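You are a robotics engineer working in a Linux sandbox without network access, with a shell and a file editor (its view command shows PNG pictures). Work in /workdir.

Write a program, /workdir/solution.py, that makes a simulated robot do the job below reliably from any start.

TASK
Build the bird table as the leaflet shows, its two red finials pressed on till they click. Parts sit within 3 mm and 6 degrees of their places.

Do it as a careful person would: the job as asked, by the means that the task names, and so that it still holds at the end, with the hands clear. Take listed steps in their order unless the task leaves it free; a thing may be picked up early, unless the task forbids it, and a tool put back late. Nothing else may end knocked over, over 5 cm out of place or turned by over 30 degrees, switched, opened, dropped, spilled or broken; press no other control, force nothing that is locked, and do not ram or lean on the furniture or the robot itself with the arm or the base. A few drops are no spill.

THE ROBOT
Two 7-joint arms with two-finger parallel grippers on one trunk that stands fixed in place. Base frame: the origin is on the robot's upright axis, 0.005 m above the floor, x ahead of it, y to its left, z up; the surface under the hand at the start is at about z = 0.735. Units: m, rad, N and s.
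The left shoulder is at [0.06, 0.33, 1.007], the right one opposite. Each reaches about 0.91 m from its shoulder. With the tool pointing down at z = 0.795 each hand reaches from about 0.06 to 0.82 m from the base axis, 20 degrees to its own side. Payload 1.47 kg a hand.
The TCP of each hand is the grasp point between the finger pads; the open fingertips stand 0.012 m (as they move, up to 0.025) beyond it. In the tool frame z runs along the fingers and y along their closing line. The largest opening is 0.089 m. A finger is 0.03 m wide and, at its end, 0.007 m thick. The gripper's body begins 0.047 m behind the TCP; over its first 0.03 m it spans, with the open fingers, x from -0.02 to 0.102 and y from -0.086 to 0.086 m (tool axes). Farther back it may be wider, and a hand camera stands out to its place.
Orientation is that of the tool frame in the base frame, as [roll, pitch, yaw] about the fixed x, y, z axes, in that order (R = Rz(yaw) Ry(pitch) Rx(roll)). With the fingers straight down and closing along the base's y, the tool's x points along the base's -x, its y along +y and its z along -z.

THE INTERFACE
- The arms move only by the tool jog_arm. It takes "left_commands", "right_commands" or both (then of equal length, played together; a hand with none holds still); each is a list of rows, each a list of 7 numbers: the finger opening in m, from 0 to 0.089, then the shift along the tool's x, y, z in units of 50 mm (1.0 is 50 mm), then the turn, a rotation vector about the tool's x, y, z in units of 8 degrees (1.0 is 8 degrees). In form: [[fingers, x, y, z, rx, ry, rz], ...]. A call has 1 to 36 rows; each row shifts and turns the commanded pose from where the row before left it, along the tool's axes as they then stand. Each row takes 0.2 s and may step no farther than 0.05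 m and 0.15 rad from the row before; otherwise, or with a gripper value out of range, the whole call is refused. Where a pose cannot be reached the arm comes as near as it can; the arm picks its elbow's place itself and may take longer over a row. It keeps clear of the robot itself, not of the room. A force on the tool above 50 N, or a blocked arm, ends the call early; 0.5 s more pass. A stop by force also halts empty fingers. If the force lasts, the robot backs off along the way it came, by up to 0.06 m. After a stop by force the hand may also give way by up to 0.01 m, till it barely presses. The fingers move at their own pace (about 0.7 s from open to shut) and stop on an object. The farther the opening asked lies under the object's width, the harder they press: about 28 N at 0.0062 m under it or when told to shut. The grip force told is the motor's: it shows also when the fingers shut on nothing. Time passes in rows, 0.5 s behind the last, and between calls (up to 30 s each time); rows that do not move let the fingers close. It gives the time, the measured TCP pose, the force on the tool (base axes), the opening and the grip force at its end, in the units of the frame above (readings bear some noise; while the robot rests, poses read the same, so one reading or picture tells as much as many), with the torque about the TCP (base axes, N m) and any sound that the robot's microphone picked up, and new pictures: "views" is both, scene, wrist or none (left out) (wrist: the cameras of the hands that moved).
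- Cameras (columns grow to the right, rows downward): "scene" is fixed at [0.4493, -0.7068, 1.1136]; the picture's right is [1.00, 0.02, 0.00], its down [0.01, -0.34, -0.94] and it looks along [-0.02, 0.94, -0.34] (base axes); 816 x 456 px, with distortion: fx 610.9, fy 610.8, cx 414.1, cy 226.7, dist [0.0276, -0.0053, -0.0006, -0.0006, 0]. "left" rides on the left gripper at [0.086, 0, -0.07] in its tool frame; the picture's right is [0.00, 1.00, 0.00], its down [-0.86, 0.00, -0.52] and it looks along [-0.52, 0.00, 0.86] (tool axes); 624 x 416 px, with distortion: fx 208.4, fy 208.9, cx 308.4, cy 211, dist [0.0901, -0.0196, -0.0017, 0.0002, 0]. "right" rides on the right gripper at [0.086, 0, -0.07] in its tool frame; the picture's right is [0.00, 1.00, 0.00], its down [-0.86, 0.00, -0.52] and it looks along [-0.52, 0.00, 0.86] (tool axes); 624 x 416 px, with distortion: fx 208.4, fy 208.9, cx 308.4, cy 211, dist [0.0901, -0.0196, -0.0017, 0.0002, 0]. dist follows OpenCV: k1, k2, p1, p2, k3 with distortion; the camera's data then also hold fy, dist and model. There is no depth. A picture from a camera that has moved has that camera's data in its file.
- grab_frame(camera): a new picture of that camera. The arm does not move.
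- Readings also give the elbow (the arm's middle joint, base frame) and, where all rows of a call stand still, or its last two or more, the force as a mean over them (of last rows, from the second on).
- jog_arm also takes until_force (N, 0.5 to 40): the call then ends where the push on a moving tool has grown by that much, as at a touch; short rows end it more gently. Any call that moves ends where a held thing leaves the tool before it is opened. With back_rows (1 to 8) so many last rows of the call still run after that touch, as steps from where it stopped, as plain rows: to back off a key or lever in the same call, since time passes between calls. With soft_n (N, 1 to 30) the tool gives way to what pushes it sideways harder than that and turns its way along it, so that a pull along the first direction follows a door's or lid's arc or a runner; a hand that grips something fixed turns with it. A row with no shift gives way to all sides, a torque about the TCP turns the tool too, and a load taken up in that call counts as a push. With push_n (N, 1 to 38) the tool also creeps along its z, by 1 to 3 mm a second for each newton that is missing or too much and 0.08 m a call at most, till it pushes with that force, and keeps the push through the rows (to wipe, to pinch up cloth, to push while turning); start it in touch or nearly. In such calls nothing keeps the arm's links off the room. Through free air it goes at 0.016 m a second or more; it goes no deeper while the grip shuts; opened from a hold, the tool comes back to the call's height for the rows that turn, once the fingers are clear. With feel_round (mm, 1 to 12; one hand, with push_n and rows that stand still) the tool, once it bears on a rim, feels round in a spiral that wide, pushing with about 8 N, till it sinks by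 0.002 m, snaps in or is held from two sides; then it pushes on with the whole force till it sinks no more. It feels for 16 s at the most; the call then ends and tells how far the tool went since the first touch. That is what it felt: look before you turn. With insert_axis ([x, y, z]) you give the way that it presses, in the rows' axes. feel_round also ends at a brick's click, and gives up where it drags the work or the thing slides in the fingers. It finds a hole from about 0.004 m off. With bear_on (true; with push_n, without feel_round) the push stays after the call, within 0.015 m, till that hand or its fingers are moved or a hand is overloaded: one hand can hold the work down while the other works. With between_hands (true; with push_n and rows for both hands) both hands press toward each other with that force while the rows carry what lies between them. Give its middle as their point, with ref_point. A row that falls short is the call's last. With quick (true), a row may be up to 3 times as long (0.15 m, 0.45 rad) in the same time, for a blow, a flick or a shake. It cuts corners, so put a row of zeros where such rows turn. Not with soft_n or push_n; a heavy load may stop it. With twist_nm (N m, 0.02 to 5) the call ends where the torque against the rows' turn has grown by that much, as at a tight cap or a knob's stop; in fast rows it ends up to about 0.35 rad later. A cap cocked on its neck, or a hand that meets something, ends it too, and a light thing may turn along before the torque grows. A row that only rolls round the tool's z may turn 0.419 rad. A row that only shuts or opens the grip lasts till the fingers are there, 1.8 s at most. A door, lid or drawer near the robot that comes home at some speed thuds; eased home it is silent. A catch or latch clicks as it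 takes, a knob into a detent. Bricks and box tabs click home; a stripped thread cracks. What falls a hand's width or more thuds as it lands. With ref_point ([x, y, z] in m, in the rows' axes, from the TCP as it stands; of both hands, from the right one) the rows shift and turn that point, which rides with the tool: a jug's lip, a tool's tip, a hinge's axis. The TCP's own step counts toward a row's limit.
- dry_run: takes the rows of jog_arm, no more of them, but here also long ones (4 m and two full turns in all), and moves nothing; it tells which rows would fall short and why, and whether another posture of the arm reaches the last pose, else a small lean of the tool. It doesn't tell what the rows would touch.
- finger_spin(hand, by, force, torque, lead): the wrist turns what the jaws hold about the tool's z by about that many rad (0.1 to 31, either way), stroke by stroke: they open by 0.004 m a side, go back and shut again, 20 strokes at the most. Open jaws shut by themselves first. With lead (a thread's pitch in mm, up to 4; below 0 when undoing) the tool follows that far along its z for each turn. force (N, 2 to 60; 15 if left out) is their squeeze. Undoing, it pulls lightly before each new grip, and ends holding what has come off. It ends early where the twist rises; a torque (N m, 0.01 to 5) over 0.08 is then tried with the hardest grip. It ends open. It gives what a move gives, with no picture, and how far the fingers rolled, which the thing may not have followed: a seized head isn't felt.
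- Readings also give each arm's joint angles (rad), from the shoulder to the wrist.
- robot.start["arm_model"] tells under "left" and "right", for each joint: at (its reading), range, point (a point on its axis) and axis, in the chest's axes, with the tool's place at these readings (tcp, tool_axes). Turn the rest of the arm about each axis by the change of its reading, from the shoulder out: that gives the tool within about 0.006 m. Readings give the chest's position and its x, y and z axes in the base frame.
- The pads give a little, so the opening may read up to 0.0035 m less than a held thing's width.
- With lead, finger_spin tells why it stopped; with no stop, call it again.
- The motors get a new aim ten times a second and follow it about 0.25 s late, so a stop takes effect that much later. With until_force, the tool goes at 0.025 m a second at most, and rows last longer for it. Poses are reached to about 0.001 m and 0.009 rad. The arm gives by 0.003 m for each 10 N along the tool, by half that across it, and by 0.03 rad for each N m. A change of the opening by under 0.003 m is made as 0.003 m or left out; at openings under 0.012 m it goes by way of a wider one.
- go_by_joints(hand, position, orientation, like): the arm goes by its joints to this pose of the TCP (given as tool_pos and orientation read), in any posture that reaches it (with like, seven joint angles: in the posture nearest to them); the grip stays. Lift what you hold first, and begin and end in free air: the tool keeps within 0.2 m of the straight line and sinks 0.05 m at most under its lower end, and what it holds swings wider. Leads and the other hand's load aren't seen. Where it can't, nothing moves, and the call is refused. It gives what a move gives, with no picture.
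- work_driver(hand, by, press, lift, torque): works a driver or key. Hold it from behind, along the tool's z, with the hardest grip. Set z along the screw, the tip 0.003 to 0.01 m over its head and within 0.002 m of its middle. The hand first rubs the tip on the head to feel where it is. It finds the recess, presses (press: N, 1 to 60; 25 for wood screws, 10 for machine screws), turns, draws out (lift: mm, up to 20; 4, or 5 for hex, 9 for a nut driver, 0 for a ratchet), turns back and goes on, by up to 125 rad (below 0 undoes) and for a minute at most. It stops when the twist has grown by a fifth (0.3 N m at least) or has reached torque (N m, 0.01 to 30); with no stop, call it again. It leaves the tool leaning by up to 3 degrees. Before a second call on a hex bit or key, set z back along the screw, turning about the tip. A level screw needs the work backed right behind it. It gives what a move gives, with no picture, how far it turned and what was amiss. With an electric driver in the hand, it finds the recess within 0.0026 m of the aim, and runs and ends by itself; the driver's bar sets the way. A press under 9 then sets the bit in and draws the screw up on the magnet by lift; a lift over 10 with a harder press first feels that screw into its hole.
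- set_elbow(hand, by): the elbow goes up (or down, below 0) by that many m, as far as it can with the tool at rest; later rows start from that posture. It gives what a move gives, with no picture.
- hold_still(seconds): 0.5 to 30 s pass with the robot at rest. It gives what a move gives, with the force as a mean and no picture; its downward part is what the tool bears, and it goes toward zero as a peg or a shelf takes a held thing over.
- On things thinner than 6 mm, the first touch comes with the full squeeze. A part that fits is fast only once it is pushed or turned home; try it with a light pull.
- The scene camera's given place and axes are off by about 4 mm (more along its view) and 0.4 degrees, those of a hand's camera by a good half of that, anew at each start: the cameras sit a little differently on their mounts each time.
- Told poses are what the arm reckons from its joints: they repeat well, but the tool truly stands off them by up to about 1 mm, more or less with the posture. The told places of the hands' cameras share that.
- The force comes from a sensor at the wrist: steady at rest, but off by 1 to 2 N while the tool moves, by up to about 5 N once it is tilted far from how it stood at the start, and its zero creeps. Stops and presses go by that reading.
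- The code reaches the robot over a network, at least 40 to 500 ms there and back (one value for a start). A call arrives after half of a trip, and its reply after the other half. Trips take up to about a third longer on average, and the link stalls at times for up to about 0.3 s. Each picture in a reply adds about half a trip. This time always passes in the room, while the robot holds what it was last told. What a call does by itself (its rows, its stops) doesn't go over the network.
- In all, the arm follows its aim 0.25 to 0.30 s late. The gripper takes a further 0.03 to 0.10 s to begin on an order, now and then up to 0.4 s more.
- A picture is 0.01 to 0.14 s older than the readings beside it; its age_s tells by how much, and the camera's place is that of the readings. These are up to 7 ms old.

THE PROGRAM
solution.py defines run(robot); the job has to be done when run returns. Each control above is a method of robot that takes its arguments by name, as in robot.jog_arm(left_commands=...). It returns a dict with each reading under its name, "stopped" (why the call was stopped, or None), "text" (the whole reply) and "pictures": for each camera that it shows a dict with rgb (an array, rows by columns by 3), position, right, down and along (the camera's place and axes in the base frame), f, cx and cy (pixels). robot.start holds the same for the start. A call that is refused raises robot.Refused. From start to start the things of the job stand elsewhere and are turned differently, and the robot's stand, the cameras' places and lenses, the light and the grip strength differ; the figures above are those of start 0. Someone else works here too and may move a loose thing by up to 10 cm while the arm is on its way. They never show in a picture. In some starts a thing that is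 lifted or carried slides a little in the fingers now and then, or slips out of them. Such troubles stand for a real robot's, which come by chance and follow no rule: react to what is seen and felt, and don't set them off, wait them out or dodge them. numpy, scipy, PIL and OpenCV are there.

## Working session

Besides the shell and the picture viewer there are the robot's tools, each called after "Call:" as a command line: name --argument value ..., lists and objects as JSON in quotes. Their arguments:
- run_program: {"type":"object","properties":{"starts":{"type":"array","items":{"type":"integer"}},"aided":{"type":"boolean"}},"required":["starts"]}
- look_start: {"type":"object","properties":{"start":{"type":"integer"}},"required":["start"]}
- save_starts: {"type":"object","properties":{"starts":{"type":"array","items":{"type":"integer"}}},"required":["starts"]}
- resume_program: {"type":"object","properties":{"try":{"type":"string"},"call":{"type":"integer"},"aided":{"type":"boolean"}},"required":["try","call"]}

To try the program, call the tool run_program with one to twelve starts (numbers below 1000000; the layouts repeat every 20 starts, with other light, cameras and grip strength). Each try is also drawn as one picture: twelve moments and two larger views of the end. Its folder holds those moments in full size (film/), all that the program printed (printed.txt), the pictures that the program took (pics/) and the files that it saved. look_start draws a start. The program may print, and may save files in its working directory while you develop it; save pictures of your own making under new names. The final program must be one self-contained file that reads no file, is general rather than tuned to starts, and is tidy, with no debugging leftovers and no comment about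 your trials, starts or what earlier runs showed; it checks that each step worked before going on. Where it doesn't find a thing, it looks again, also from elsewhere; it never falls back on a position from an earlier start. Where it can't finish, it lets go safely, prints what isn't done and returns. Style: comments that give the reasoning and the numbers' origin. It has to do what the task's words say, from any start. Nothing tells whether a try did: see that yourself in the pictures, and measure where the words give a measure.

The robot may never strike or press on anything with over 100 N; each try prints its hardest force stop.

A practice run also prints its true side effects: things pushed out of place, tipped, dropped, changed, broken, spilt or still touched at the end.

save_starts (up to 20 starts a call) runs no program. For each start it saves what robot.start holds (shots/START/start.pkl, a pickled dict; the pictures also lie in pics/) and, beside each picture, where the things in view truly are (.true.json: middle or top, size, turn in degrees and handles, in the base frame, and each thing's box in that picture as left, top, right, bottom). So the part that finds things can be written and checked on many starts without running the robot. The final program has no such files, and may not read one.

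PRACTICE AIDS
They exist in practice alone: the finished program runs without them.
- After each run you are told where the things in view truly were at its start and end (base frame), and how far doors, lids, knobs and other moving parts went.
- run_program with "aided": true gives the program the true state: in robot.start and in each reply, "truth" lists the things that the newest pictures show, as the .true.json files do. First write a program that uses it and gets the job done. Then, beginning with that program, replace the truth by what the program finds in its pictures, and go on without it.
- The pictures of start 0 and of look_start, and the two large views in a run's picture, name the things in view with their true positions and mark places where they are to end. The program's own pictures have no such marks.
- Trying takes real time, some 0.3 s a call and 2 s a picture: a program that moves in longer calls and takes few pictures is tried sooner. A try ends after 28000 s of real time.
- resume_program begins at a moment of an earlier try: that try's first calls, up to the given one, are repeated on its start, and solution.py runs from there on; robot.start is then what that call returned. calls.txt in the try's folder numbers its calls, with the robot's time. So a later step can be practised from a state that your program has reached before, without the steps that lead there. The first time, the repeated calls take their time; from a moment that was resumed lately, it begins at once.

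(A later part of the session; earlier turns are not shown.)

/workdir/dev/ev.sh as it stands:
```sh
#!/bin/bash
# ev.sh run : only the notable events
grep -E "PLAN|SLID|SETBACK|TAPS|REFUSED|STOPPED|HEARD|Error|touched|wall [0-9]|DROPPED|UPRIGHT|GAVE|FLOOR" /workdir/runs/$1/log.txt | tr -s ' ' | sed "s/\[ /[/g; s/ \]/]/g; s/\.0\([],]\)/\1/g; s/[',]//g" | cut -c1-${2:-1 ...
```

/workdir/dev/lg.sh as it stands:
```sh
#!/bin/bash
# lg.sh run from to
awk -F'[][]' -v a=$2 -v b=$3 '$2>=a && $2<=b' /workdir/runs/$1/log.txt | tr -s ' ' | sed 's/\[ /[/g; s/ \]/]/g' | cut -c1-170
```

Call:
run_program --starts '[88,89,90,91,92,93,94,95,96,97,98,99]'

```text
start 88: the program ran to its end; ended at 1167 s after 683 calls; force stops 0; side effects: none; picture: runs/019_start88/film.png
truly, at the start (base frame, m): bird table floor middle [0.655, 0.054, 0.742], turned 19.0 degrees; long rim slat middle [0.373, -0.114, 0.759], turned -104.0 degrees; short rim slat middle [0.341, -0.247, 0.759], turned -104.0 degrees; long rim slat middle [0.415, -0.124, 0.759], turned -104.0 degrees; short rim slat middle [0.383, -0.257, 0.759], turned -104.0 degrees; blue seed dish middle [0.44, -0.312, 0.757], turned -104.0 degrees; apple peg middle [0.506, -0.343, 0.78], turned -104.0 degrees; turned post middle [0.527, 0.268, 0.81], turned -100.0 degrees; turned post middle [0.596, 0.255, 0.81], turned -100.0 degrees; turned post middle [0.664, 0.242, 0.81], turned -100.0 degrees; turned post middle [0.733, 0.23, 0.81], turned -100.0 degrees; wall plate beam middle [0.547, -0.188, 0.752], turned -104.0 degrees; bird table gable middle [0.454, -0.163, 0.765], turned -23.0 degrees; green roof panel middle [0.564, 0.424, 0.754], turned -100.0 degrees; wall plate beam middle [0.596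, -0.2, 0.752], turned -104.0 degrees; bird table gable middle [0.505, -0.155, 0.765], turned -14.0 degrees
truly, at the end (base frame, m): bird table floor middle [0.655, 0.054, 0.742], turned 19.0 degrees; long rim slat middle [0.634, 0.114, 0.758], turned -161.0 degrees; short rim slat middle [0.571, 0.025, 0.758], turned 109.0 degrees; long rim slat middle [0.675, -0.007, 0.758], turned 19.0 degrees; short rim slat middle [0.74, 0.082, 0.758], turned -71.0 degrees; blue seed dish middle [0.627, 0.044, 0.758], turned 157.0 degrees; apple peg middle [0.691, 0.066, 0.773], turned -156.0 degrees; turned post middle [0.597, -0.024, 0.802], turned -122.0 degrees; turned post middle [0.713, 0.131, 0.802], turned 64.0 degrees; turned post middle [0.748, 0.027, 0.802], turned 18.0 degrees; turned post middle [0.562, 0.08, 0.802], turned 78.0 degrees; bird table gable middle [0.731, 0.079, 0.878], turned 19.0 degrees; green roof panel middle [0.673, 0.001, 0.886], turned 19.0 degrees; wall plate beam middle [0.637, 0.105, 0.848], turned 19.0 degrees; bird table gable middle [0.579, 0.028, 0.878], turned -161.0 degrees; green roof panel middle [0.638, 0.105, 0.886], turned -161.0 degrees
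Looking again: the roof panel slipped out of the fingers.
The bird table is built, and both finials have clicked.

start 89: the program ran to its end; ended at 942 s after 574 calls; force stops 0; side effects: none; picture: runs/019_start89/film.png
truly, at the start (base frame, m): bird table floor middle [0.616, 0.059, 0.75], turned 30.0 degrees; long rim slat middle [0.424, -0.169, 0.767], turned -90.0 degrees; short rim slat middle [0.425, -0.306, 0.767], turned -90.0 degrees; long rim slat middle [0.467, -0.169, 0.767], turned -90.0 degrees; short rim slat middle [0.468, -0.306, 0.767], turned -90.0 degrees; blue seed dish middle [0.523, -0.349, 0.765], turned -2.0 degrees; apple peg middle [0.608, -0.36, 0.789], turned -90.0 degrees; turned post middle [0.456, 0.222, 0.818], turned -86.0 degrees; turned post middle [0.526, 0.227, 0.818], turned -86.0 degrees; turned post middle [0.596, 0.232, 0.818], turned -86.0 degrees; turned post middle [0.666, 0.236, 0.818], turned -86.0 degrees; wall plate beam middle [0.611, -0.2, 0.76], turned -90.0 degrees; bird table gable middle [0.512, -0.179, 0.774], turned 0.0 degrees; green roof panel middle [0.453, 0.383, 0.762], turned -86.0 degrees; wall plate beam middle [0.661, -0.2, 0.76], turned -90.0 degrees; bird table gable middle [0.555, -0.206, 0.774], turned 10.0 degrees
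truly, at the end (base frame, m): bird table floor middle [0.616, 0.059, 0.75], turned 30.0 degrees; long rim slat middle [0.585, 0.114, 0.766], turned -150.0 degrees; short rim slat middle [0.694, 0.103, 0.766], turned -60.0 degrees; long rim slat middle [0.648, 0.003, 0.766], turned 29.0 degrees; short rim slat middle [0.539, 0.015, 0.766], turned 119.0 degrees; blue seed dish middle [0.589, 0.044, 0.766], turned 77.0 degrees; apple peg middle [0.649, 0.077, 0.782], turned -158.0 degrees; turned post middle [0.713, 0.05, 0.81], turned 173.0 degrees; turned post middle [0.519, 0.067, 0.81], turned -114.0 degrees; turned post middle [0.658, 0.146, 0.81], turned 166.0 degrees; turned post middle [0.574, -0.028, 0.81], turned -92.0 degrees; wall plate beam middle [0.643, 0.011, 0.857], turned 30.0 degrees; bird table gable middle [0.547, 0.019, 0.887], turned 30.0 degrees; green roof panel middle [0.643, 0.011, 0.894], turned 30.0 degrees; wall plate beam middle [0.589, 0.107, 0.857], turned 30.0 degrees; bird table gable middle [0.686, 0.098, 0.887], turned 30.0 degrees
The bird table is built, and both finials have clicked.

start 90: the program ran to its end; ended at 391 s after 221 calls; force stops 0; side effects: none; picture: runs/019_start90/film.png
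truly, at the start (base frame, m): bird table floor middle [0.657, 0.235, 0.74], turned -172.0 degrees; long rim slat middle [0.449, -0.03, 0.757], turned -83.0 degrees; short rim slat middle [0.465, -0.166, 0.757], turned -83.0 degrees; long rim slat middle [0.491, -0.025, 0.757], turned -83.0 degrees; short rim slat middle [0.508, -0.161, 0.757], turned -83.0 degrees; blue seed dish middle [0.591, -0.213, 0.756], turned -62.0 degrees; apple peg middle [0.653, -0.199, 0.779], turned -83.0 degrees; turned post middle [0.447, 0.36, 0.808], turned -84.0 degrees; turned post middle [0.517, 0.368, 0.808], turned -84.0 degrees; turned post middle [0.587, 0.375, 0.808], turned -84.0 degrees; turned post middle [0.656, 0.382, 0.808], turned -84.0 degrees; wall plate beam middle [0.638, -0.04, 0.75], turned -83.0 degrees; bird table gable middle [0.537, -0.03, 0.764], turned 7.0 degrees; green roof panel middle [0.439, 0.52, 0.752], turned -84.0 degrees; wall plate beam middle [0.688, -0.034, 0.75], turned -83.0 degrees; bird table gable middle [0.587, -0.024, 0.764], turned 7.0 degrees
truly, at the end (base frame, m): bird table floor middle [0.657, 0.235, 0.74], turned -172.0 degrees; long rim slat middle [0.61, 0.324, 0.735], turned 12.0 degrees; short rim slat middle [0.569, 0.221, 0.756], turned -82.0 degrees; long rim slat middle [0.666, 0.171, 0.756], turned 8.0 degrees; short rim slat middle [0.745, 0.247, 0.756], turned 98.0 degrees; blue seed dish middle [0.591, -0.213, 0.756], turned -62.0 degrees; apple peg middle [0.653, -0.199, 0.779], turned -83.0 degrees; turned post middle [0.447, 0.36, 0.808], turned -84.0 degrees; turned post middle [0.517, 0.368, 0.808], turned -84.0 degrees; turned post middle [0.587, 0.375, 0.808], turned -84.0 degrees; turned post middle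 [0.656, 0.382, 0.808], turned -84.0 degrees; wall plate beam middle [0.638, -0.04, 0.75], turned -83.0 degrees; bird table gable middle [0.537, -0.03, 0.764], turned 7.0 degrees; green roof panel middle [0.439, 0.52, 0.752], turned -84.0 degrees; wall plate beam middle [0.688, -0.034, 0.75], turned -83.0 degrees; bird table gable middle [0.587, -0.024, 0.764], turned 7.0 degrees
Looking again: the long slat slipped out of the fingers.
Looking again: no way was found to bring the long slat to its place.
Looking again: no way was found to bring the long slat to its place.
Looking again: no way was found to bring the long slat to its place.
Looking again: no way was found to bring the long slat to its place.
Looking again: no way was found to bring the long slat to its place.
Looking again: no way was found to bring the long slat to its place.
Looking again: no way was found to bring the long slat to its place.
Looking again: no way was found to bring the long slat to its place.
Looking again: no way was found to bring the long slat to its place.
Stopped, as the long slat could not be brought into its place. Not done: 1 x long slat, 1 x apple peg, 1 x seed dish, 4 x post, 2 x wall plate, 2 x gable, 1 x ridge beam, 2 x roof panel, 1 x ridge cap, 2 x finial

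start 91: the program ran to its end; ended at 1398 s after 698 calls; force stops 0; side effects: none; picture: runs/019_start91/film.png
truly, at the start (base frame, m): bird table floor middle [0.599, 0.115, 0.758], turned 85.0 degrees; long rim slat middle [0.423, -0.127, 0.775], turned -86.0 degrees; short rim slat middle [0.433, -0.263, 0.775], turned -86.0 degrees; long rim slat middle [0.466, -0.123, 0.775], turned -86.0 degrees; short rim slat middle [0.476, -0.26, 0.775], turned -86.0 degrees; blue seed dish middle [0.547, -0.295, 0.774], turned -86.0 degrees; apple peg middle [0.62, -0.304, 0.797], turned -86.0 degrees; turned post middle [0.413, 0.281, 0.826], turned -83.0 degrees; turned post middle [0.483, 0.289, 0.826], turned -83.0 degrees; turned post middle [0.552, 0.298, 0.826], turned -83.0 degrees; turned post middle [0.622, 0.307, 0.826], turned -83.0 degrees; wall plate beam middle [0.612, -0.145, 0.768], turned -86.0 degrees; bird table gable middle [0.512, -0.13, 0.782], turned 4.0 degrees; green roof panel middle [0.401, 0.44, 0.77], turned -83.0 degrees; wall plate beam middle [0.662, -0.141, 0.768], turned -86.0 degrees; bird table gable middle [0.561, -0.126, 0.782], turned 4.0 degrees
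truly, at the end (base frame, m): bird table floor middle [0.599, 0.114, 0.758], turned 85.0 degrees; long rim slat middle [0.663, 0.108, 0.774], turned 85.0 degrees; short rim slat middle [0.607, 0.202, 0.774], turned -5.0 degrees; long rim slat middle [0.535, 0.12, 0.774], turned -95.0 degrees; short rim slat middle [0.591, 0.025, 0.774], turned 175.0 degrees; blue seed dish middle [0.596, 0.085, 0.775], turned -57.0 degrees; apple peg middle [0.603, 0.151, 0.79], turned -129.0 degrees; turned post middle [0.647, 0.029, 0.818], turned -27.0 degrees; turned post middle [0.551, 0.198, 0.818], turned -70.0 degrees; turned post middle [0.537, 0.039, 0.818], turned -21.0 degrees; turned post middle [0.661, 0.189, 0.818], turned -11.0 degrees; wall plate beam middle [0.654, 0.109, 0.865], turned 85.0 degrees; bird table gable middle [0.606, 0.193, 0.895], turned 85.0 degrees; green roof panel middle [0.654, 0.109, 0.903], turned 85.0 degrees; wall plate beam middle [0.544, 0.119, 0.865], turned -95.0 degrees; bird table gable middle [0.592, 0.034, 0.895], turned 85.0 degrees
Looking again: the ridge cap slipped out of the fingers.
Looking again: no way was found to bring the ridge cap to its place.
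Looking again: no way was found to bring the ridge cap to its place.
Looking again: no way was found to bring the ridge cap to its place.
Looking again: no way was found to bring the ridge cap to its place.
Looking again: no way was found to bring the ridge cap to its place.
Looking again: no way was found to bring the ridge cap to its place.
Looking again: no way was found to bring the ridge cap to its place.
Looking again: no way was found to bring the ridge cap to its place.
Looking again: no way was found to bring the ridge cap to its place.
Stopped, as the ridge cap could not be brought into its place. Not done: 1 x ridge cap, 2 x finial

start 92: the program ran to its end; ended at 2202 s after 1249 calls; force stops 0; side effects: none; picture: runs/019_start92/film.png
truly, at the start (base frame, m): bird table floor middle [0.573, 0.257, 0.752], turned 78.0 degrees; long rim slat middle [0.356, 0.009, 0.769], turned -82.0 degrees; short rim slat middle [0.376, -0.127, 0.769], turned -82.0 degrees; long rim slat middle [0.399, 0.015, 0.769], turned -82.0 degrees; short rim slat middle [0.438, -0.088, 0.769], turned -174.0 degrees; blue seed dish middle [0.501, -0.168, 0.767], turned -14.0 degrees; apple peg middle [0.565, -0.155, 0.79], turned -82.0 degrees; turned post middle [0.325, 0.383, 0.82], turned -82.0 degrees; turned post middle [0.394, 0.394, 0.82], turned -82.0 degrees; turned post middle [0.463, 0.404, 0.82], turned -82.0 degrees; turned post middle [0.533, 0.414, 0.82], turned -82.0 degrees; wall plate beam middle [0.546, 0.004, 0.762], turned -82.0 degrees; bird table gable middle [0.445, 0.011, 0.776], turned 8.0 degrees; green roof panel middle [0.31, 0.543, 0.764], turned -82.0 degrees; wall plate beam middle [0.596, 0.011, 0.762], turned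 -82.0 degrees; bird table gable middle [0.494, 0.019, 0.776], turned 8.0 degrees
truly, at the end (base frame, m): bird table floor middle [0.575, 0.258, 0.752], turned 79.0 degrees; turned post middle [0.536, 0.347, 0.812], turned -86.0 degrees; bird table gable middle [0.561, 0.179, 0.888], turned 79.0 degrees; green roof panel middle [0.522, 0.268, 0.896], turned -101.0 degrees; bird table gable middle [0.591, 0.337, 0.888], turned 79.0 degrees; green roof panel middle [0.63, 0.248, 0.896], turned 79.0 degrees; white ridge capping middle [0.576, 0.258, 0.925], turned -100.0 degrees; red finial middle [0.587, 0.317, 0.947], turned -164.0 degrees; red finial middle [0.565, 0.199, 0.947], turned -91.0 degrees; roofing board middle [0.425, 0.525, 0.756], turned -82.0 degrees
Looking again: the short slat slipped out of the fingers.
Looking again: the long slat has been moved.
Looking again: the long slat does not go in.
Looking again: the gable slipped out of the fingers.
Looking again: the finial slipped out of the fingers.
Looking again: the finial slipped out of the fingers.
Looking again: the finial does not go in.
Looking again: the finial has slid in the fingers.
The bird table is built, and both finials have clicked.

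start 93: the program ran to its end; ended at 1028 s after 609 calls; force stops 0; side effects: none; picture: runs/019_start93/film.png
truly, at the start (base frame, m): bird table floor middle [0.576, 0.302, 0.739], turned 8.0 degrees; long rim slat middle [0.369, 0.04, 0.756], turned -79.0 degrees; short rim slat middle [0.413, -0.099, 0.756], turned 107.0 degrees; long rim slat middle [0.411, 0.049, 0.756], turned -79.0 degrees; short rim slat middle [0.437, -0.086, 0.756], turned -79.0 degrees; blue seed dish middle [0.519, -0.097, 0.754], turned -48.0 degrees; apple peg middle [0.585, -0.113, 0.778], turned -79.0 degrees; turned post middle [0.34, 0.434, 0.807], turned -76.0 degrees; turned post middle [0.408, 0.452, 0.807], turned -76.0 degrees; turned post middle [0.476, 0.469, 0.807], turned -76.0 degrees; turned post middle [0.544, 0.486, 0.807], turned -76.0 degrees; wall plate beam middle [0.558, 0.045, 0.749], turned -79.0 degrees; bird table gable middle [0.457, 0.047, 0.763], turned 11.0 degrees; green roof panel middle [0.299, 0.596, 0.751], turned 101.0 degrees; wall plate beam middle [0.607, 0.054, 0.749], turned -79.0 degrees; bird table gable middle [0.506, 0.057, 0.763], turned 11.0 degrees
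truly, at the end (base frame, m): bird table floor middle [0.577, 0.302, 0.739], turned 8.0 degrees; long rim slat middle [0.568, 0.365, 0.755], turned 8.0 degrees; short rim slat middle [0.489, 0.29, 0.755], turned -82.0 degrees; long rim slat middle [0.586, 0.239, 0.755], turned 8.0 degrees; short rim slat middle [0.665, 0.315, 0.755], turned -82.0 degrees; blue seed dish middle [0.547, 0.298, 0.755], turned -163.0 degrees; apple peg middle [0.614, 0.307, 0.771], turned 84.0 degrees; turned post middle [0.49, 0.345, 0.799], turned -164.0 degrees; turned post middle [0.664, 0.259, 0.799], turned -85.0 degrees; turned post middle [0.505, 0.236, 0.799], turned -76.0 degrees; turned post middle [0.648, 0.368, 0.799], turned -63.0 degrees; wall plate beam middle [0.585, 0.248, 0.846], turned 8.0 degrees; bird table gable middle [0.498, 0.29, 0.876], turned -172.0 degrees; green roof panel middle [0.585, 0.248, 0.883], turned 8.0 degrees; wall plate beam middle [0.569, 0.356, 0.846], turned 8.0 degrees; bird table gable middle [0.656, 0.313, 0.876], turned 8.0 degrees
The bird table is built, and both finials have clicked.

start 94: the program ran to its end; ended at 1591 s after 783 calls; force stops 0; side effects: none; picture: runs/019_start94/film.png
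truly, at the start (base frame, m): bird table floor middle [0.592, -0.011, 0.75], turned 31.0 degrees; long rim slat middle [0.378, -0.211, 0.767], turned -95.0 degrees; short rim slat middle [0.366, -0.347, 0.767], turned -95.0 degrees; long rim slat middle [0.421, -0.214, 0.767], turned -95.0 degrees; short rim slat middle [0.409, -0.351, 0.767], turned -95.0 degrees; blue seed dish middle [0.474, -0.415, 0.765], turned 38.0 degrees; apple peg middle [0.544, -0.418, 0.788], turned -95.0 degrees; turned post middle [0.438, 0.194, 0.818], turned -92.0 degrees; turned post middle [0.508, 0.191, 0.818], turned -92.0 degrees; turned post middle [0.578, 0.188, 0.818], turned -92.0 degrees; turned post middle [0.648, 0.185, 0.818], turned -92.0 degrees; wall plate beam middle [0.562, -0.259, 0.76], turned -95.0 degrees; bird table gable middle [0.465, -0.228, 0.773], turned -5.0 degrees; green roof panel middle [0.453, 0.354, 0.762], turned -92.0 degrees; wall plate beam middle [0.612, -0.263, 0.76], turned -95.0 degrees; bird table gable middle [0.515, -0.233, 0.773], turned -5.0 degrees
truly, at the end (base frame, m): bird table floor middle [0.593, -0.009, 0.75], turned 32.0 degrees; long rim slat middle [0.559, 0.045, 0.766], turned -148.0 degrees; short rim slat middle [0.668, 0.038, 0.766], turned -58.0 degrees; long rim slat middle [0.626, -0.064, 0.766], turned 32.0 degrees; short rim slat middle [0.517, -0.056, 0.766], turned -58.0 degrees; blue seed dish middle [0.568, -0.025, 0.766], turned -47.0 degrees; apple peg middle [0.625, 0.011, 0.781], turned -159.0 degrees; turned post middle [0.632, 0.079, 0.81], turned -145.0 degrees; turned post middle [0.554, -0.098, 0.81], turned -135.0 degrees; turned post middle [0.69, -0.014, 0.81], turned 158.0 degrees; turned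 post middle [0.496, -0.005, 0.81], turned 124.0 degrees; wall plate beam middle [0.564, 0.037, 0.856], turned 32.0 degrees; bird table gable middle [0.525, -0.052, 0.886], turned -148.0 degrees; green roof panel middle [0.622, -0.056, 0.894], turned 32.0 degrees; wall plate beam middle [0.622, -0.056, 0.856], turned 32.0 degrees; bird table gable middle [0.661, 0.033, 0.886], turned 32.0 degrees
Looking again: the ridge beam has slid in the fingers.
Looking again: the ridge cap has slid in the fingers.
Looking again: the ridge cap slipped out of the fingers.
Looking again: the finial has been moved.
The bird table is built, and both finials have clicked.

start 95: the program ran to its end; ended at 1195 s after 629 calls; force stops 0; side effects: none; picture: runs/019_start95/film.png
truly, at the start (base frame, m): bird table floor middle [0.51, 0.325, 0.751], turned -171.0 degrees; long rim slat middle [0.34, 0.071, 0.768], turned -76.0 degrees; short rim slat middle [0.374, -0.062, 0.768], turned -76.0 degrees; long rim slat middle [0.382, 0.082, 0.768], turned -76.0 degrees; short rim slat middle [0.428, -0.022, 0.768], turned 179.0 degrees; blue seed dish middle [0.491, -0.073, 0.767], turned -76.0 degrees; apple peg middle [0.565, -0.07, 0.79], turned -76.0 degrees; turned post middle [0.312, 0.47, 0.819], turned -73.0 degrees; turned post middle [0.379, 0.49, 0.819], turned -73.0 degrees; turned post middle [0.446, 0.509, 0.819], turned -73.0 degrees; turned post middle [0.513, 0.529, 0.819], turned -73.0 degrees; wall plate beam middle [0.529, 0.086, 0.761], turned -76.0 degrees; bird table gable middle [0.428, 0.083, 0.775], turned 14.0 degrees; green roof panel middle [0.274, 0.625, 0.763], turned -73.0 degrees; wall plate beam middle [0.578, 0.098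, 0.761], turned -76.0 degrees; bird table gable middle [0.476, 0.095, 0.775], turned 14.0 degrees
truly, at the end (base frame, m): bird table floor middle [0.51, 0.327, 0.751], turned -171.0 degrees; long rim slat middle [0.5, 0.39, 0.767], turned 9.0 degrees; short rim slat middle [0.598, 0.34, 0.767], turned -81.0 degrees; long rim slat middle [0.52, 0.263, 0.767], turned 9.0 degrees; short rim slat middle [0.422, 0.313, 0.767], turned 99.0 degrees; blue seed dish middle [0.54, 0.332, 0.768], turned -43.0 degrees; turned post middle [0.423, 0.368, 0.811], turned 86.0 degrees; turned post middle [0.581, 0.393, 0.811], turned -3.0 degrees; turned post middle [0.44, 0.26, 0.811], turned -104.0 degrees; turned post middle [0.598, 0.285, 0.811], turned 111.0 degrees; wall plate beam middle [0.502, 0.381, 0.858], turned 9.0 degrees; bird table gable middle [0.432, 0.314, 0.888], turned -171.0 degrees; green roof panel middle [0.502, 0.381, 0.896], turned -171.0 degrees; wall plate beam middle [0.519, 0.272, 0.858], turned 9.0 degrees; bird table gable middle [0.59, 0.339, 0.888], turned 9.0 degrees; green roof panel middle [0.52, 0.273, 0.896], turned 9.0 degrees
The bird table is built, and both finials have clicked.

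start 96: the program ran to its end; ended at 1303 s after 751 calls; force stops 0; side effects: none; picture: runs/019_start96/film.png
truly, at the start (base frame, m): bird table floor middle [0.514, 0.201, 0.741], turned 37.0 degrees; long rim slat middle [0.337, -0.035, 0.758], turned -93.0 degrees; short rim slat middle [0.331, -0.172, 0.758], turned -93.0 degrees; long rim slat middle [0.38, -0.037, 0.758], turned -93.0 degrees; short rim slat middle [0.374, -0.174, 0.758], turned -93.0 degrees; blue seed dish middle [0.44, -0.217, 0.757], turned -93.0 degrees; apple peg middle [0.511, -0.235, 0.78], turned -93.0 degrees; turned post middle [0.384, 0.396, 0.809], turned -89.0 degrees; turned post middle [0.454, 0.397, 0.809], turned -89.0 degrees; turned post middle [0.524, 0.398, 0.809], turned -89.0 degrees; turned post middle [0.594, 0.4, 0.809], turned -89.0 degrees; wall plate beam middle [0.523, -0.075, 0.751], turned -93.0 degrees; bird table gable middle [0.425, -0.049, 0.765], turned -3.0 degrees; green roof panel middle [0.389, 0.556, 0.753], turned -89.0 degrees; wall plate beam middle [0.573, -0.078, 0.751], turned -93.0 degrees; bird table gable middle [0.475, -0.051, 0.765], turned -3.0 degrees
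truly, at the end (base frame, m): bird table floor middle [0.513, 0.201, 0.741], turned 37.0 degrees; long rim slat middle [0.475, 0.252, 0.757], turned -143.0 degrees; short rim slat middle [0.584, 0.255, 0.757], turned -53.0 degrees; long rim slat middle [0.552, 0.15, 0.757], turned 37.0 degrees; short rim slat middle [0.442, 0.147, 0.757], turned -53.0 degrees; blue seed dish middle [0.489, 0.183, 0.758], turned 97.0 degrees; apple peg middle [0.544, 0.224, 0.773], turned -150.0 degrees; turned post middle [0.417, 0.197, 0.801], turned -48.0 degrees; turned post middle [0.483, 0.109, 0.801], turned -86.0 degrees; turned post middle [0.611, 0.205, 0.801], turned -167.0 degrees; turned post middle [0.544, 0.293, 0.801], turned -97.0 degrees; wall plate beam middle [0.547, 0.157, 0.848], turned 37.0 degrees; bird table gable middle [0.578, 0.249, 0.878], turned 37.0 degrees; green roof panel middle [0.547, 0.157, 0.886], turned 37.0 degrees; wall plate beam middle [0.48, 0.245, 0.848], turned -143.0 degrees; bird table gable middle [0.45, 0.152, 0.878], turned 37.0 degrees
Looking again: the ridge cap has been moved.
Looking again: the ridge cap has been moved.
Looking again: the finial slipped out of the fingers.
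The bird table is built, and both finials have clicked.

start 97: the program ran to its end; ended at 1151 s after 496 calls; force stops 0; side effects: none; picture: runs/019_start97/film.png
truly, at the start (base frame, m): bird table floor middle [0.621, 0.077, 0.744], turned 166.0 degrees; long rim slat middle [0.473, -0.116, 0.761], turned -94.0 degrees; short rim slat middle [0.464, -0.253, 0.761], turned -94.0 degrees; long rim slat middle [0.516, -0.119, 0.761], turned -94.0 degrees; short rim slat middle [0.578, -0.239, 0.761], turned -169.0 degrees; blue seed dish middle [0.572, -0.3, 0.759], turned -94.0 degrees; apple peg middle [0.643, -0.319, 0.783], turned -94.0 degrees; turned post middle [0.499, 0.251, 0.812], turned -89.0 degrees; turned post middle [0.569, 0.252, 0.812], turned -89.0 degrees; turned post middle [0.639, 0.254, 0.812], turned -89.0 degrees; turned post middle [0.709, 0.256, 0.812], turned -89.0 degrees; wall plate beam middle [0.657, -0.16, 0.754], turned -94.0 degrees; bird table gable middle [0.56, -0.132, 0.768], turned -4.0 degrees; green roof panel middle [0.503, 0.411, 0.756], turned -89.0 degrees; wall plate beam middle [0.707, -0.163, 0.754], turned -94.0 degrees; bird table gable middle [0.61, -0.135, 0.768], turned -4.0 degrees
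truly, at the end (base frame, m): bird table floor middle [0.617, 0.074, 0.744], turned 167.0 degrees; long rim slat middle [0.631, 0.137, 0.76], turned -13.0 degrees; short rim slat middle [0.704, 0.054, 0.76], turned -103.0 degrees; long rim slat middle [0.603, 0.011, 0.76], turned -13.0 degrees; short rim slat middle [0.53, 0.093, 0.76], turned -103.0 degrees; blue seed dish middle [0.646, 0.067, 0.76], turned 146.0 degrees; apple peg middle [0.583, 0.13, 0.773], turned -125.0 degrees; turned post middle [0.683, 0.078, 0.776], turned -42.0 degrees; turned post middle [0.569, 0.252, 0.812], turned -89.0 degrees; turned post middle [0.551, 0.145, 0.804], turned -69.0 degrees; turned post middle [0.71, 0.178, 0.755], turned 18.0 degrees; wall plate beam middle [0.657, -0.16, 0.754], turned -94.0 degrees; bird table gable middle [0.56, -0.132, 0.768], turned -4.0 degrees; green roof panel middle [0.503, 0.411, 0.756], turned -89.0 degrees; wall plate beam middle [0.707, -0.163, 0.754], turned -94.0 degrees; bird table gable middle [0.61, -0.135, 0.768], turned -4.0 degrees
Looking again: the apple peg is no longer in its place.
Looking again: no way was found to bring the apple peg to its place.
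Looking again: no way was found to bring the apple peg to its place.
Looking again: no way was found to bring the apple peg to its place.
Looking again: no way was found to bring the apple peg to its place.
Looking again: no way was found to bring the apple peg to its place.
Looking again: no way was found to bring the apple peg to its place.
Looking again: no way was found to bring the apple peg to its place.
Looking again: no way was found to bring the apple peg to its place.
Looking again: no way was found to bring the apple peg to its place.
Stopped, as the apple peg could not be brought into its place. Not done: 1 x apple peg, 4 x post, 2 x wall plate, 2 x gable, 1 x ridge beam, 2 x roof panel, 1 x ridge cap, 2 x finial

start 98: the program ran to its end; ended at 1232 s after 659 calls; force stops 0; side effects: none; picture: runs/019_start98/film.png
truly, at the start (base frame, m): bird table floor middle [0.516, 0.15, 0.753], turned 147.0 degrees; long rim slat middle [0.321, -0.099, 0.77], turned -89.0 degrees; short rim slat middle [0.324, -0.236, 0.77], turned -89.0 degrees; long rim slat middle [0.364, -0.098, 0.77], turned -89.0 degrees; short rim slat middle [0.367, -0.235, 0.77], turned -89.0 degrees; blue seed dish middle [0.436, -0.274, 0.769], turned -89.0 degrees; apple peg middle [0.509, -0.287, 0.792], turned -89.0 degrees; turned post middle [0.384, 0.357, 0.821], turned -95.0 degrees; turned post middle [0.454, 0.351, 0.821], turned -95.0 degrees; turned post middle [0.523, 0.345, 0.821], turned -95.0 degrees; turned post middle [0.593, 0.339, 0.821], turned -95.0 degrees; wall plate beam middle [0.509, -0.127, 0.763], turned -89.0 degrees; bird table gable middle [0.41, -0.107, 0.777], turned 1.0 degrees; green roof panel middle [0.406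, 0.516, 0.765], turned -95.0 degrees; wall plate beam middle [0.559, -0.126, 0.763], turned -89.0 degrees; bird table gable middle [0.463, -0.071, 0.777], turned -179.0 degrees
truly, at the end (base frame, m): bird table floor middle [0.517, 0.149, 0.753], turned 148.0 degrees; long rim slat middle [0.483, 0.096, 0.769], turned -32.0 degrees; short rim slat middle [0.442, 0.197, 0.769], turned 58.0 degrees; long rim slat middle [0.551, 0.203, 0.769], turned -32.0 degrees; short rim slat middle [0.592, 0.101, 0.769], turned -122.0 degrees; blue seed dish middle [0.542, 0.133, 0.77], turned -138.0 degrees; apple peg middle [0.485, 0.17, 0.785], turned -51.0 degrees; turned post middle [0.42, 0.146, 0.813], turned -69.0 degrees; turned post middle [0.479, 0.239, 0.813], turned 147.0 degrees; turned post middle [0.555, 0.06, 0.813], turned 153.0 degrees; turned post middle [0.614, 0.153, 0.813], turned -121.0 degrees; wall plate beam middle [0.547, 0.196, 0.86], turned -33.0 degrees; bird table gable middle [0.585, 0.107, 0.89], turned -32.0 degrees; green roof panel middle [0.488, 0.103, 0.898], turned -32.0 degrees; wall plate beam middle [0.487, 0.103, 0.86], turned -33.0 degrees; bird table gable middle [0.449, 0.192, 0.89], turned -32.0 degrees
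Looking again: the long slat slipped out of the fingers.
Looking again: the wall plate slipped out of the fingers.
The bird table is built, and both finials have clicked.

start 99: the program ran to its end; ended at 1299 s after 650 calls; force stops 0; side effects: none; picture: runs/019_start99/film.png
truly, at the start (base frame, m): bird table floor middle [0.643, 0.196, 0.739], turned 115.0 degrees; long rim slat middle [0.453, -0.07, 0.756], turned -77.0 degrees; short rim slat middle [0.484, -0.204, 0.756], turned -77.0 degrees; long rim slat middle [0.495, -0.061, 0.756], turned -77.0 degrees; short rim slat middle [0.526, -0.194, 0.756], turned -77.0 degrees; blue seed dish middle [0.596, -0.226, 0.755], turned -72.0 degrees; apple peg middle [0.674, -0.216, 0.778], turned -77.0 degrees; turned post middle [0.386, 0.317, 0.807], turned -77.0 degrees; turned post middle [0.454, 0.332, 0.807], turned -77.0 degrees; turned post middle [0.523, 0.348, 0.807], turned -77.0 degrees; turned post middle [0.591, 0.364, 0.807], turned -77.0 degrees; wall plate beam middle [0.642, -0.059, 0.749], turned -77.0 degrees; bird table gable middle [0.523, -0.028, 0.763], turned 17.0 degrees; green roof panel middle [0.358, 0.474, 0.751], turned -77.0 degrees; wall plate beam middle [0.691, -0.048, 0.749], turned -77.0 degrees; bird table gable middle [0.589, -0.049, 0.763], turned 13.0 degrees
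truly, at the end (base frame, m): bird table floor middle [0.645, 0.194, 0.739], turned 116.0 degrees; long rim slat middle [0.703, 0.222, 0.755], turned 116.0 degrees; short rim slat middle [0.684, 0.114, 0.755], turned 26.0 degrees; long rim slat middle [0.587, 0.167, 0.755], turned -64.0 degrees; short rim slat middle [0.607, 0.274, 0.755], turned 26.0 degrees; blue seed dish middle [0.658, 0.167, 0.756], turned 30.0 degrees; apple peg middle [0.629, 0.229, 0.771], turned -64.0 degrees; turned post middle [0.73, 0.146, 0.799], turned 97.0 degrees; turned post middle [0.66, 0.29, 0.799], turned 50.0 degrees; turned post middle [0.631, 0.098, 0.799], turned 96.0 degrees; turned post middle [0.561, 0.242, 0.799], turned 147.0 degrees; wall plate beam middle [0.695, 0.218, 0.846], turned -64.0 degrees; bird table gable middle [0.681, 0.122, 0.876], turned -64.0 degrees; green roof panel middle [0.695, 0.218, 0.884], turned 116.0 degrees; wall plate beam middle [0.596, 0.171, 0.846], turned 116.0 degrees; bird table gable middle [0.611, 0.266, 0.876], turned 116.0 degrees
The bird table is built, and both finials have clicked.
```

```bash
cd /workdir/dev; ./ev.sh 019_start97 | tail -32; cat pics.py; cat txt.py
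```

```text
[88] PLAN short slat True 0.5 (right [0 0] [-0 0 37])
[110] TAPS short slat 1 1.5
[116] PLAN long slat True 0.5 (left [0 0] [-0 0 37])
[136] TAPS long slat 1 0.1
[142] PLAN long slat True 0.5 (left [0 0] [-0 0 37])
[163] TAPS long slat 2 -0.2
[169] PLAN apple peg True 0.9 (right [0 0] [-0 0 31])
[190] TAPS apple peg 1 -0.2
[196] PLAN seed dish True 1.0 (right [14 14] [3 0 33])
[213] TAPS seed dish 1 -1.2
[220] PLAN post True 0.9 (left [0 0] [-0 0 93])
[240] TAPS post 1 -0.3
[246] PLAN post True 0.9 (left [14 14] [3 0 93])
[264] TAPS post 1 0.4
[270] PLAN post True 0.4 (left [0 0] [-0 0 93])
[290] TAPS post 1 0.4
[296] SETBACK the apple peg is no longer in its place
[332] REFUSED go_by_joints it found no way there; nothing moved
[359] REFUSED go_by_joints it found no way there; nothing moved
[361] REFUSED go_by_joints it found no way there; nothing moved
[363] REFUSED go_by_joints it found no way there; nothing moved
[399] REFUSED go_by_joints it found no way there; nothing moved
[406] SETBACK no way was found to bring the apple peg to its place
[430] SETBACK no way was found to bring the apple peg to its place
[438] SETBACK no way was found to bring the apple peg to its place
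[446] SETBACK no way was found to bring the apple peg to its place
[454] SETBACK no way was found to bring the apple peg to its place
[462] SETBACK no way was found to bring the apple peg to its place
[470] SETBACK no way was found to bring the apple peg to its place
[478] SETBACK no way was found to bring the apple peg to its place
[486] SETBACK no way was found to bring the apple peg to its place
[496] wall 2068 in calls 1366 cpu 436
# pics.py run from to [scale] : sheet of the program's pictures, and the calls
from off import *
d,a,b=sys.argv[1],int(sys.argv[2]),int(sys.argv[3]); sc=float(sys.argv[4]) if len(sys.argv)>4 else 0.8
R=records(d); ims=[]; rig=Rig(Fake(R))
for i,(n,k,o) in enumerate(R):
    if not a<=i<=b: continue
    if not isinstance(o,dict): print(i,n,k,o); continue
    for c,p in o['pictures'].items(): ims.append(label(cv2.imread(p['file'])[:,:,::-1],i))
    if n!='grab_frame' and len(sys.argv)<6:
        s=k.get('hand') or ('left' if 'left_commands' in k else 'right')
        print(i,n[:3],s[0],o['clock'],np.array(o[s+'_tool_pos'])/MM,np.degrees(o[s+'_orientation']).round(),o[s+'_wrist_force'],round(o[s+'_gripper_width']/MM,1),o[s+'_finger_force'],(o['stopped'] or '')[:60])
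save('a',sheet(ims[:12],2 if sc>0.9 else 3,sc))
from off import *
R=records(sys.argv[1])
for i in map(int,sys.argv[2:]):
    n,k,o=R[i]; print(i,n,{a:(b if 'commands' not in a else (len(b),np.sum(b,0)[1:]*[50,50,50,8,8,8])) for a,b in k.items()})
    print(o if isinstance(o,str) else o['text'][:700]); print(' stopped:',None if isinstance(o,str) else o['stopped'])
```

```bash
cd /workdir/dev && ./lg.sh 019_start97 264 297; python pics.py 019_start97 266 297
```

```text
[264] down 3.0 [-0.88 -0.79 0.44] [0.1 0.2 0.7]
[264] TAPS post 1 0.4
[270] floor [0.14 0.11 -0.01 0. 0.01 -0.22] 0.6 8.7
[270] built [[0.5, 0.6, 0.0, 0.7, 0.6, 0.3, 0.9, 0.6], [0.7, 1.5, 0.0, 0.9, 1.4, 0.7, 1.6, 1.9]]
[270] SITS post [0.47 0.32 0.18 0.21 0.37 0.36 0.37] 2.0 0.8 [0.11 -0.62 -0.41]
[270] PLAN post True 0.4 ('left', [0, 0], [-0.0, 0.0, 93.0])
[275] confirm 0.65 [-0.43 0.16 0.01] rival 0.64 0
[278] confirm 0.7 [0.23 -0.11 0.42] rival 0.69 0
[279] gripped -0.4 [0.51 -0.4 -0.21 0. -0.21 0.27] [-0.2 0.1 0.3]
[281] in hand 0.65 [-0. -0.29 0. 0.51 0.14 -0.] loose 0.64 [-0.18 -0.29 0.15 0.51 0.28 -0.] 
[285] in hand 0.55 [0.13 0.51 0. -0.15 -0.01 0.01] loose 0.56 [-0.08 0.52 0.31 -0.14 0.21 0.01] 
[285] floor [0.36 -0.26 -0.12 -0. -0.01 -0.07] 0.65 3.5
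[287] in hand 0.55 [-0.16 -0.1 -0. 0. -0.01 0.] loose 0.55 [-0.34 -0.1 0.1 0.01 0.1 -0.] 
[287] floor [-0.39 0.07 0.01 -0.01 -0.01 0.02] 0.67 3.4
[287] mates 1 [0.28 -0.19 -0.11 0.03 0.04 -0.01]
[289] down 3.0 [-0.3 0.47 11.84] [0. 0.4 -0.3]
[290] down 6.0 [-1.06 0.62 0.45] [0. 0.3 0.2]
[290] TAPS post 1 0.4
[296] floor [-4.87 -2.81 -0.14 0.02 -0.01 1.44] 0.37 10.3
[296] built [[0.4, 0.5, 0.7, 0.5, 0.7, 0.0, 0.8, 0.0, 0.0], [0.6, 0.7, 1.6, 1.3, 1.2, 2.0, 1.4, 0.9, 0.6]]
[296] SITS post [0.61 0.24 0.17 0.22 0.28 0.53 0.53] 1.9 0.8 [-0.16 -0.06 0.39]
[296] SETBACK the apple peg is no longer in its place
266 jog l 473.9 [667.3   5.7 898.4] [180. -15.  -6.] [-0.3, 0.4, 0.0] 30.4 0.1 
268 go_ l 477.2 [673.1  23.6 932.7] [180.  10. 124.] [0.2, 0.3, 0.4] 30.4 0.0 
269 jog l 478.7 [672.7  23.4 932.4] [180.  10. 124.] [0.0, 0.3, 0.3] 88.7 0.1 
271 jog l 482.1 [672.7  23.4 932.4] [180.  10. 124.] [0.0, 0.1, 0.0] 30.1 0.0 
272 jog l 483.0 [672.7  23.3 934.4] [180.  10. 124.] [-0.2, 0.3, 0.2] 30.1 0.0 
273 go_ l 486.4 [637.9 253.6 935. ] [180.  -0.   8.] [-0.2, 0.1, 0.2] 30.1 0.1 
274 jog l 487.4 [638.5 254.5 910. ] [-180.   -0.    8.] [-0.2, 0.2, 0.0] 30.1 0.0 
276 jog l 488.4 [637.7 254.2 899.3] [-180.   -0.    8.] [-0.2, 0.2, 0.0] 30.1 0.0 
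277 jog l 491.5 [637.9 253.8 854.9] [-180.   -0.    8.] [-0.2, 0.0, 0.4] 30.1 0.0 
279 jog l 492.7 [637.8 253.7 854.8] [-180.   -0.    8.] [-0.2, 0.1, 0.3] 19.6 21.9 
280 jog l 494.1 [637.9 254.1 884.7] [180.  -0.   8.] [-0.3, 0.1, -0.3] 19.6 22.0 
282 jog l 495.6 [637.8 254.1 934.2] [-180.   -0.    8.] [-0.3, 0.0, -0.8] 19.6 22.2 
283 go_ l 496.8 [556.6 149.8 935. ] [180.   0. -20.] [-0.3, 0.1, 0.0] 19.6 22.5 
284 jog l 498.0 [557.  149.7 886.5] [180.   0. -19.] [-0.1, 0.1, 0.0] 19.6 22.3 
286 jog l 499.7 [556.7 149.8 868. ] [180.   0. -19.] [-0.5, 0.3, -0.1] 19.6 21.3 
288 jog l 501.1 [557.2 149.8 864.6] [180.   0. -19.] [-0.1, 0.1, 0.1] 19.6 21.8 
289 jog l 503.5 [557.2 149.6 858.4] [180.   0. -19.] [0.0, 0.4, -0.3] 19.6 22.7 stopped in row 9 (left hand): the force on the tool changed 
290 jog l 507.5 [557.8 149.4 847. ] [180.   0. -19.] [0.0, 0.3, 0.2] 19.6 22.6 stopped in row 17 (left hand): the force on the tool changed
291 jog l 508.6 [556.4 149.5 847.1] [180.   0. -19.] [-0.3, -0.1, 0.2] 30.4 0.0 
292 jog l 510.2 [557.1 149.7 901.6] [180.   0. -19.] [-0.1, 0.2, -0.2] 30.4 0.1 
294 go_ l 512.7 [550.  128.2 932.6] [ 180.   10. -110.] [-0.4, 0.0, -0.3] 30.4 0.1 
295 jog l 514.3 [549.8 128.7 932.9] [ 180.   10. -110.] [-0.3, 0.1, 0.1] 88.7 0.1 
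297 go_ l 519.1 [442.3  89.3 927.8] [-180.  -35.   24.] [-0.2, 0.0, 0.8] 88.7 0.2 
```

View /workdir/tmp/a.png

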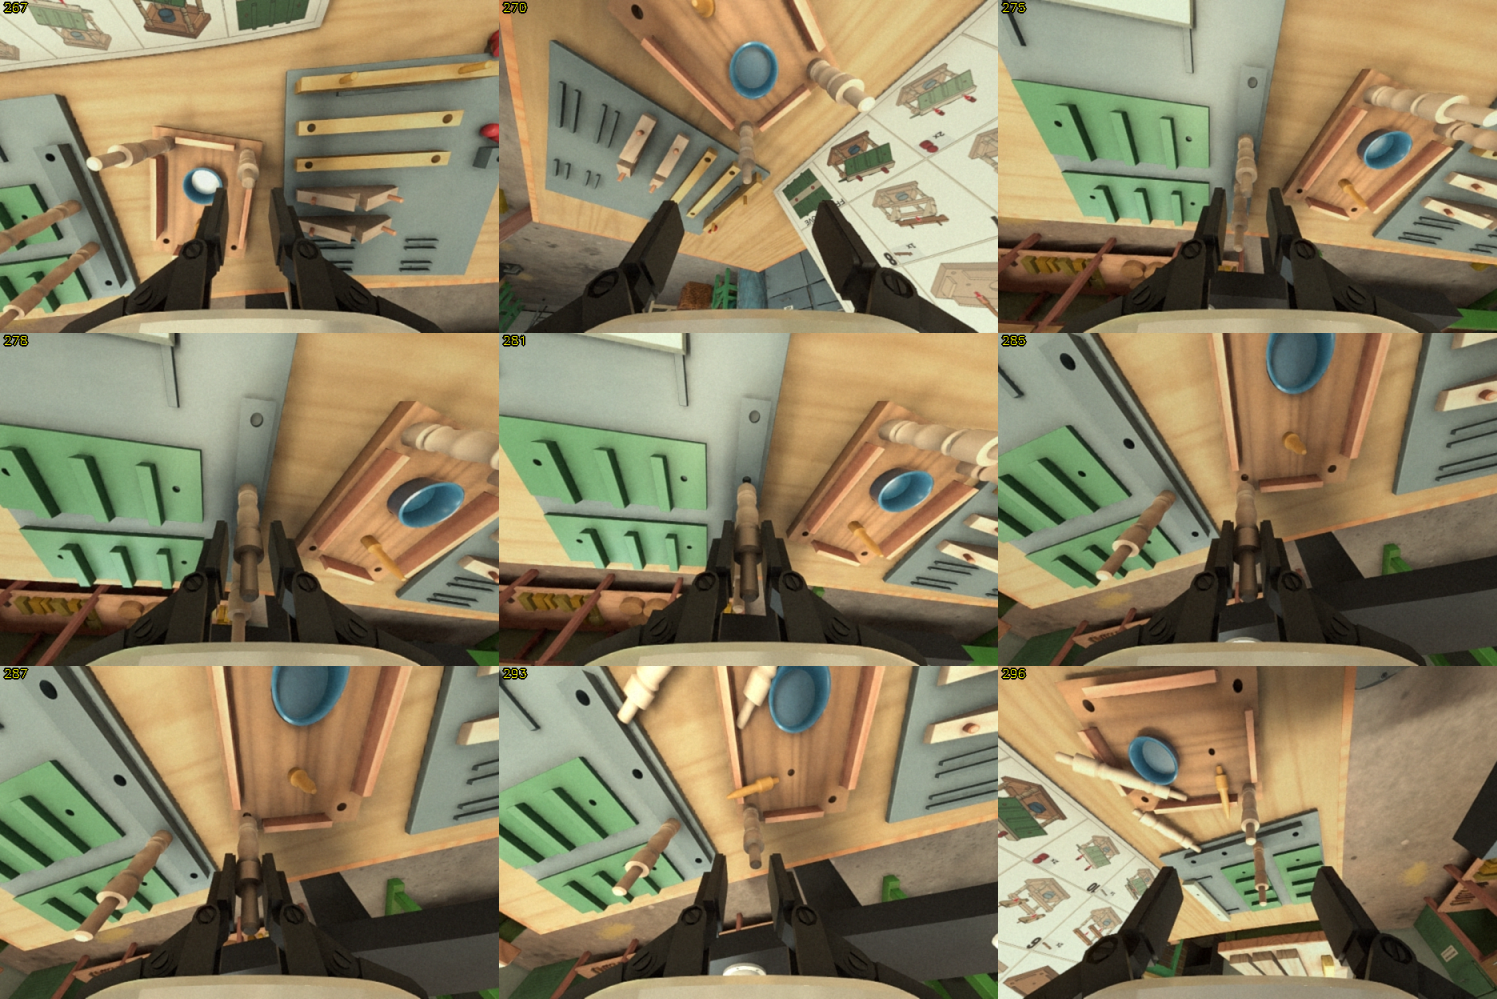

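```bash
cd /workdir/dev && ./lg.sh 018_start81 268 283; python pics.py 018_start81 270 283; python txt.py 019_start97 290 291 292 293
```

```text
[268] in hand 0.54 [-0.09 -0.13 0. 0.02 -0.01 0.] loose 0.56 [-0.82 -0.11 0.62 0.02 0.4 -0.01] 
[268] floor [0.69 0.3 -0.01 -0. 0.01 -0.23] 0.59 4.4
[270] in hand 0.51 [-0.19 0.31 -0. 0.07 0.05 -0.] loose 0.52 [-1. 0.35 0.69 0.09 0.43 -0.03] 
[270] floor [-0.35 -0.2 -0.02 -0. -0. -0.05] 0.56 4.3
[270] mates 1 [0.25 -0.36 0.06 0. -0.01 0.02]
[272] down 3.0 [0.07 -0.23 11.97] [-0.5 0.3 0.1]
[273] down 6.0 [-0.21 -0.43 11.47] [-0.6 0.2 -0.3]
[275] down 3.0 [-1.36 -0.08 12.27] [-0.4 0.5 0.3]
[276] down 6.0 [-0.96 0.1 -0.43] [-0.8 0.1 0.5]
[276] TAPS post 2 -0.4
[282] floor [-4.64 -1.02 -0.06 0.01 -0. 1.43] 0.36 12.1
[282] built [[0.4, 0.7, 0.4, 0.7, 0.8, 0.0, 0.7, 0.1, 0.1, 0.6], [0.6, 0.5, 1.5, 1.2, 1.3, 1.9, 1.4, 0.9, 1.8, 0.9]]
[282] SITS post [0.54 0.28 0.18 0.28 0.3 0.44 0.44] 1.9 0.5 [0.29 -0.14 0.04]
[282] PLAN wall plate True 0.9 ('left', [0, 0], [-0.0, 0.0, 30.0])
271 jog l 517.9 [404.5 211.3 878.2] [180.   0. -52.] [-0.5, 0.2, -0.3] 19.6 28.0 
272 jog l 520.4 [404.3 211.6 872.2] [180.   0. -52.] [-0.5, 0.3, 0.1] 19.6 28.0 stopped in row 8 (left hand): the force on the tool changed 
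273 jog l 522.2 [404.5 211.6 871.7] [180.   0. -52.] [-0.6, 0.2, -0.3] 19.6 28.1 stopped in row 5 (left hand): the force on the tool changed 
274 jog l 523.4 [404.6 211.8 873.7] [180.   0. -52.] [-0.7, 0.1, -0.3] 19.6 28.1 
275 jog l 525.2 [404.6 210.3 872.5] [-180.    0.  -52.] [-0.4, 0.5, 0.3] 19.6 27.8 stopped in row 5 (left hand): the force on the tool changed 
276 jog l 529.4 [404.4 210.7 859.8] [180.   0. -52.] [-0.8, 0.1, 0.5] 19.6 28.2 stopped in row 17 (left hand): the force on the tool changed
277 jog l 530.6 [404.5 210.6 859.8] [180.   0. -52.] [-0.6, 0.1, -0.1] 30.4 0.1 
278 jog l 532.5 [404.7 210.6 914.8] [-180.    0.  -52.] [-0.5, 0.1, -0.5] 30.4 0.2 
280 go_ l 535.5 [386.  198.2 946.1] [-180.   10. -142.] [-0.9, 0.0, 0.2] 30.4 0.0 
281 jog l 536.9 [385.8 197.7 946.1] [ 180.   10. -142.] [-0.9, -0.1, 0.2] 88.8 0.1 
283 jog l 539.9 [385.8 197.7 946.1] [ 180.   10. -142.] [-0.9, -0.2, 0.2] 27.6 0.0 
290 jog_arm {'left_commands': (22, array([-0.03, -0.14, 21.84,  0.  ,  0.  ,  0.  ])), 'until_force': 6.0}
clock: 507.5
left_tool_pos: [0.5578, 0.1494, 0.847]
left_orientation: [3.133, 0.002, -0.34]
left_wrist_force: [0.0, 0.3, 0.2]
left_moment: [0.0, -0.04, 0.0]
left_gripper_width: 0.0196
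left_finger_force: 22.6
left_joint angles: [0.325, 0.342, 0.021, 1.962, 0.002, 0.84, 0.005]
left_elbow: [0.2001, 0.2819, 1.2651]
right_tool_pos: [0.33, -0.5498, 1.0697]
right_orientation: [3.142, 0.003, -1.573]
right_wrist_force: [0.1, 0.0, -0.3]
right_moment: [0.01, 0.02, 0.02]
right_gripper_width: 0.0887
right_finger_force: 0.1
right_joint angles: [-0.679, -0.442, -0.005, 2.171, 0.0, 1.414, 0.888]
right_elbow: [-0.0009, -0.2812, 1.2939]
left joints allow a turn about the tool's z of: [3.665, -3.665]
chest pos
 stopped: stopped in row 17 (left hand): the force on the tool changed by as much as was asked; the commanded pose now lies on the row's line, as far along as the tool got
291 jog_arm {'left_commands': (1, array([0., 0., 0., 0., 0., 0.]))}
clock: 508.6
left_tool_pos: [0.5564, 0.1495, 0.8471]
left_orientation: [3.133, 0.002, -0.34]
left_wrist_force: [-0.3, -0.1, 0.2]
left_mean force: [-0.21, 0.14, 0.22]
left_moment: [0.02, -0.05, 0.0]
left_gripper_width: 0.0304
left_finger_force: 0.0
left_joint angles: [0.326, 0.337, 0.021, 1.969, 0.002, 0.838, 0.005]
left_elbow: [0.1981, 0.282, 1.2659]
right_tool_pos: [0.33, -0.5498, 1.0697]
right_orientation: [3.142, 0.003, -1.573]
right_wrist_force: [0.1, -0.1, -0.3]
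right_mean force: [0.13, -0.01, -0.32]
right_moment: [0.02, 0.01, 0.02]
right_gripper_width: 0.0887
right_finger_force: 0.1
right_joint angles: [-0.679, -0.442, -0.005, 2.171, 0.0, 1.414, 0.888]
right_elbow: [-0.0009, -0.2812, 1
 stopped: None
292 jog_arm {'left_commands': (5, array([  0.,   0., -55.,   0.,   0.,   0.]))}
clock: 510.2
left_tool_pos: [0.5571, 0.1497, 0.9016]
left_orientation: [3.133, 0.002, -0.34]
left_wrist_force: [-0.1, 0.2, -0.2]
left_moment: [-0.02, 0.0, -0.01]
left_gripper_width: 0.0304
left_finger_force: 0.1
left_joint angles: [0.323, 0.262, 0.024, 1.906, 0.002, 0.977, 0.005]
left_elbow: [0.179, 0.2891, 1.277]
right_tool_pos: [0.3301, -0.5498, 1.0697]
right_orientation: [3.142, 0.003, -1.573]
right_wrist_force: [0.2, 0.1, -0.5]
right_moment: [-0.01, 0.03, 0.02]
right_gripper_width: 0.0887
right_finger_force: 0.0
right_joint angles: [-0.679, -0.442, -0.005, 2.171, 0.0, 1.414, 0.888]
right_elbow: [-0.0009, -0.2812, 1.2939]
left joints allow a turn about the tool's z of: [3.142, -3.142]
che
 stopped: None
293 grab_frame {'camera': 'left'}
taken
 stopped: None
```

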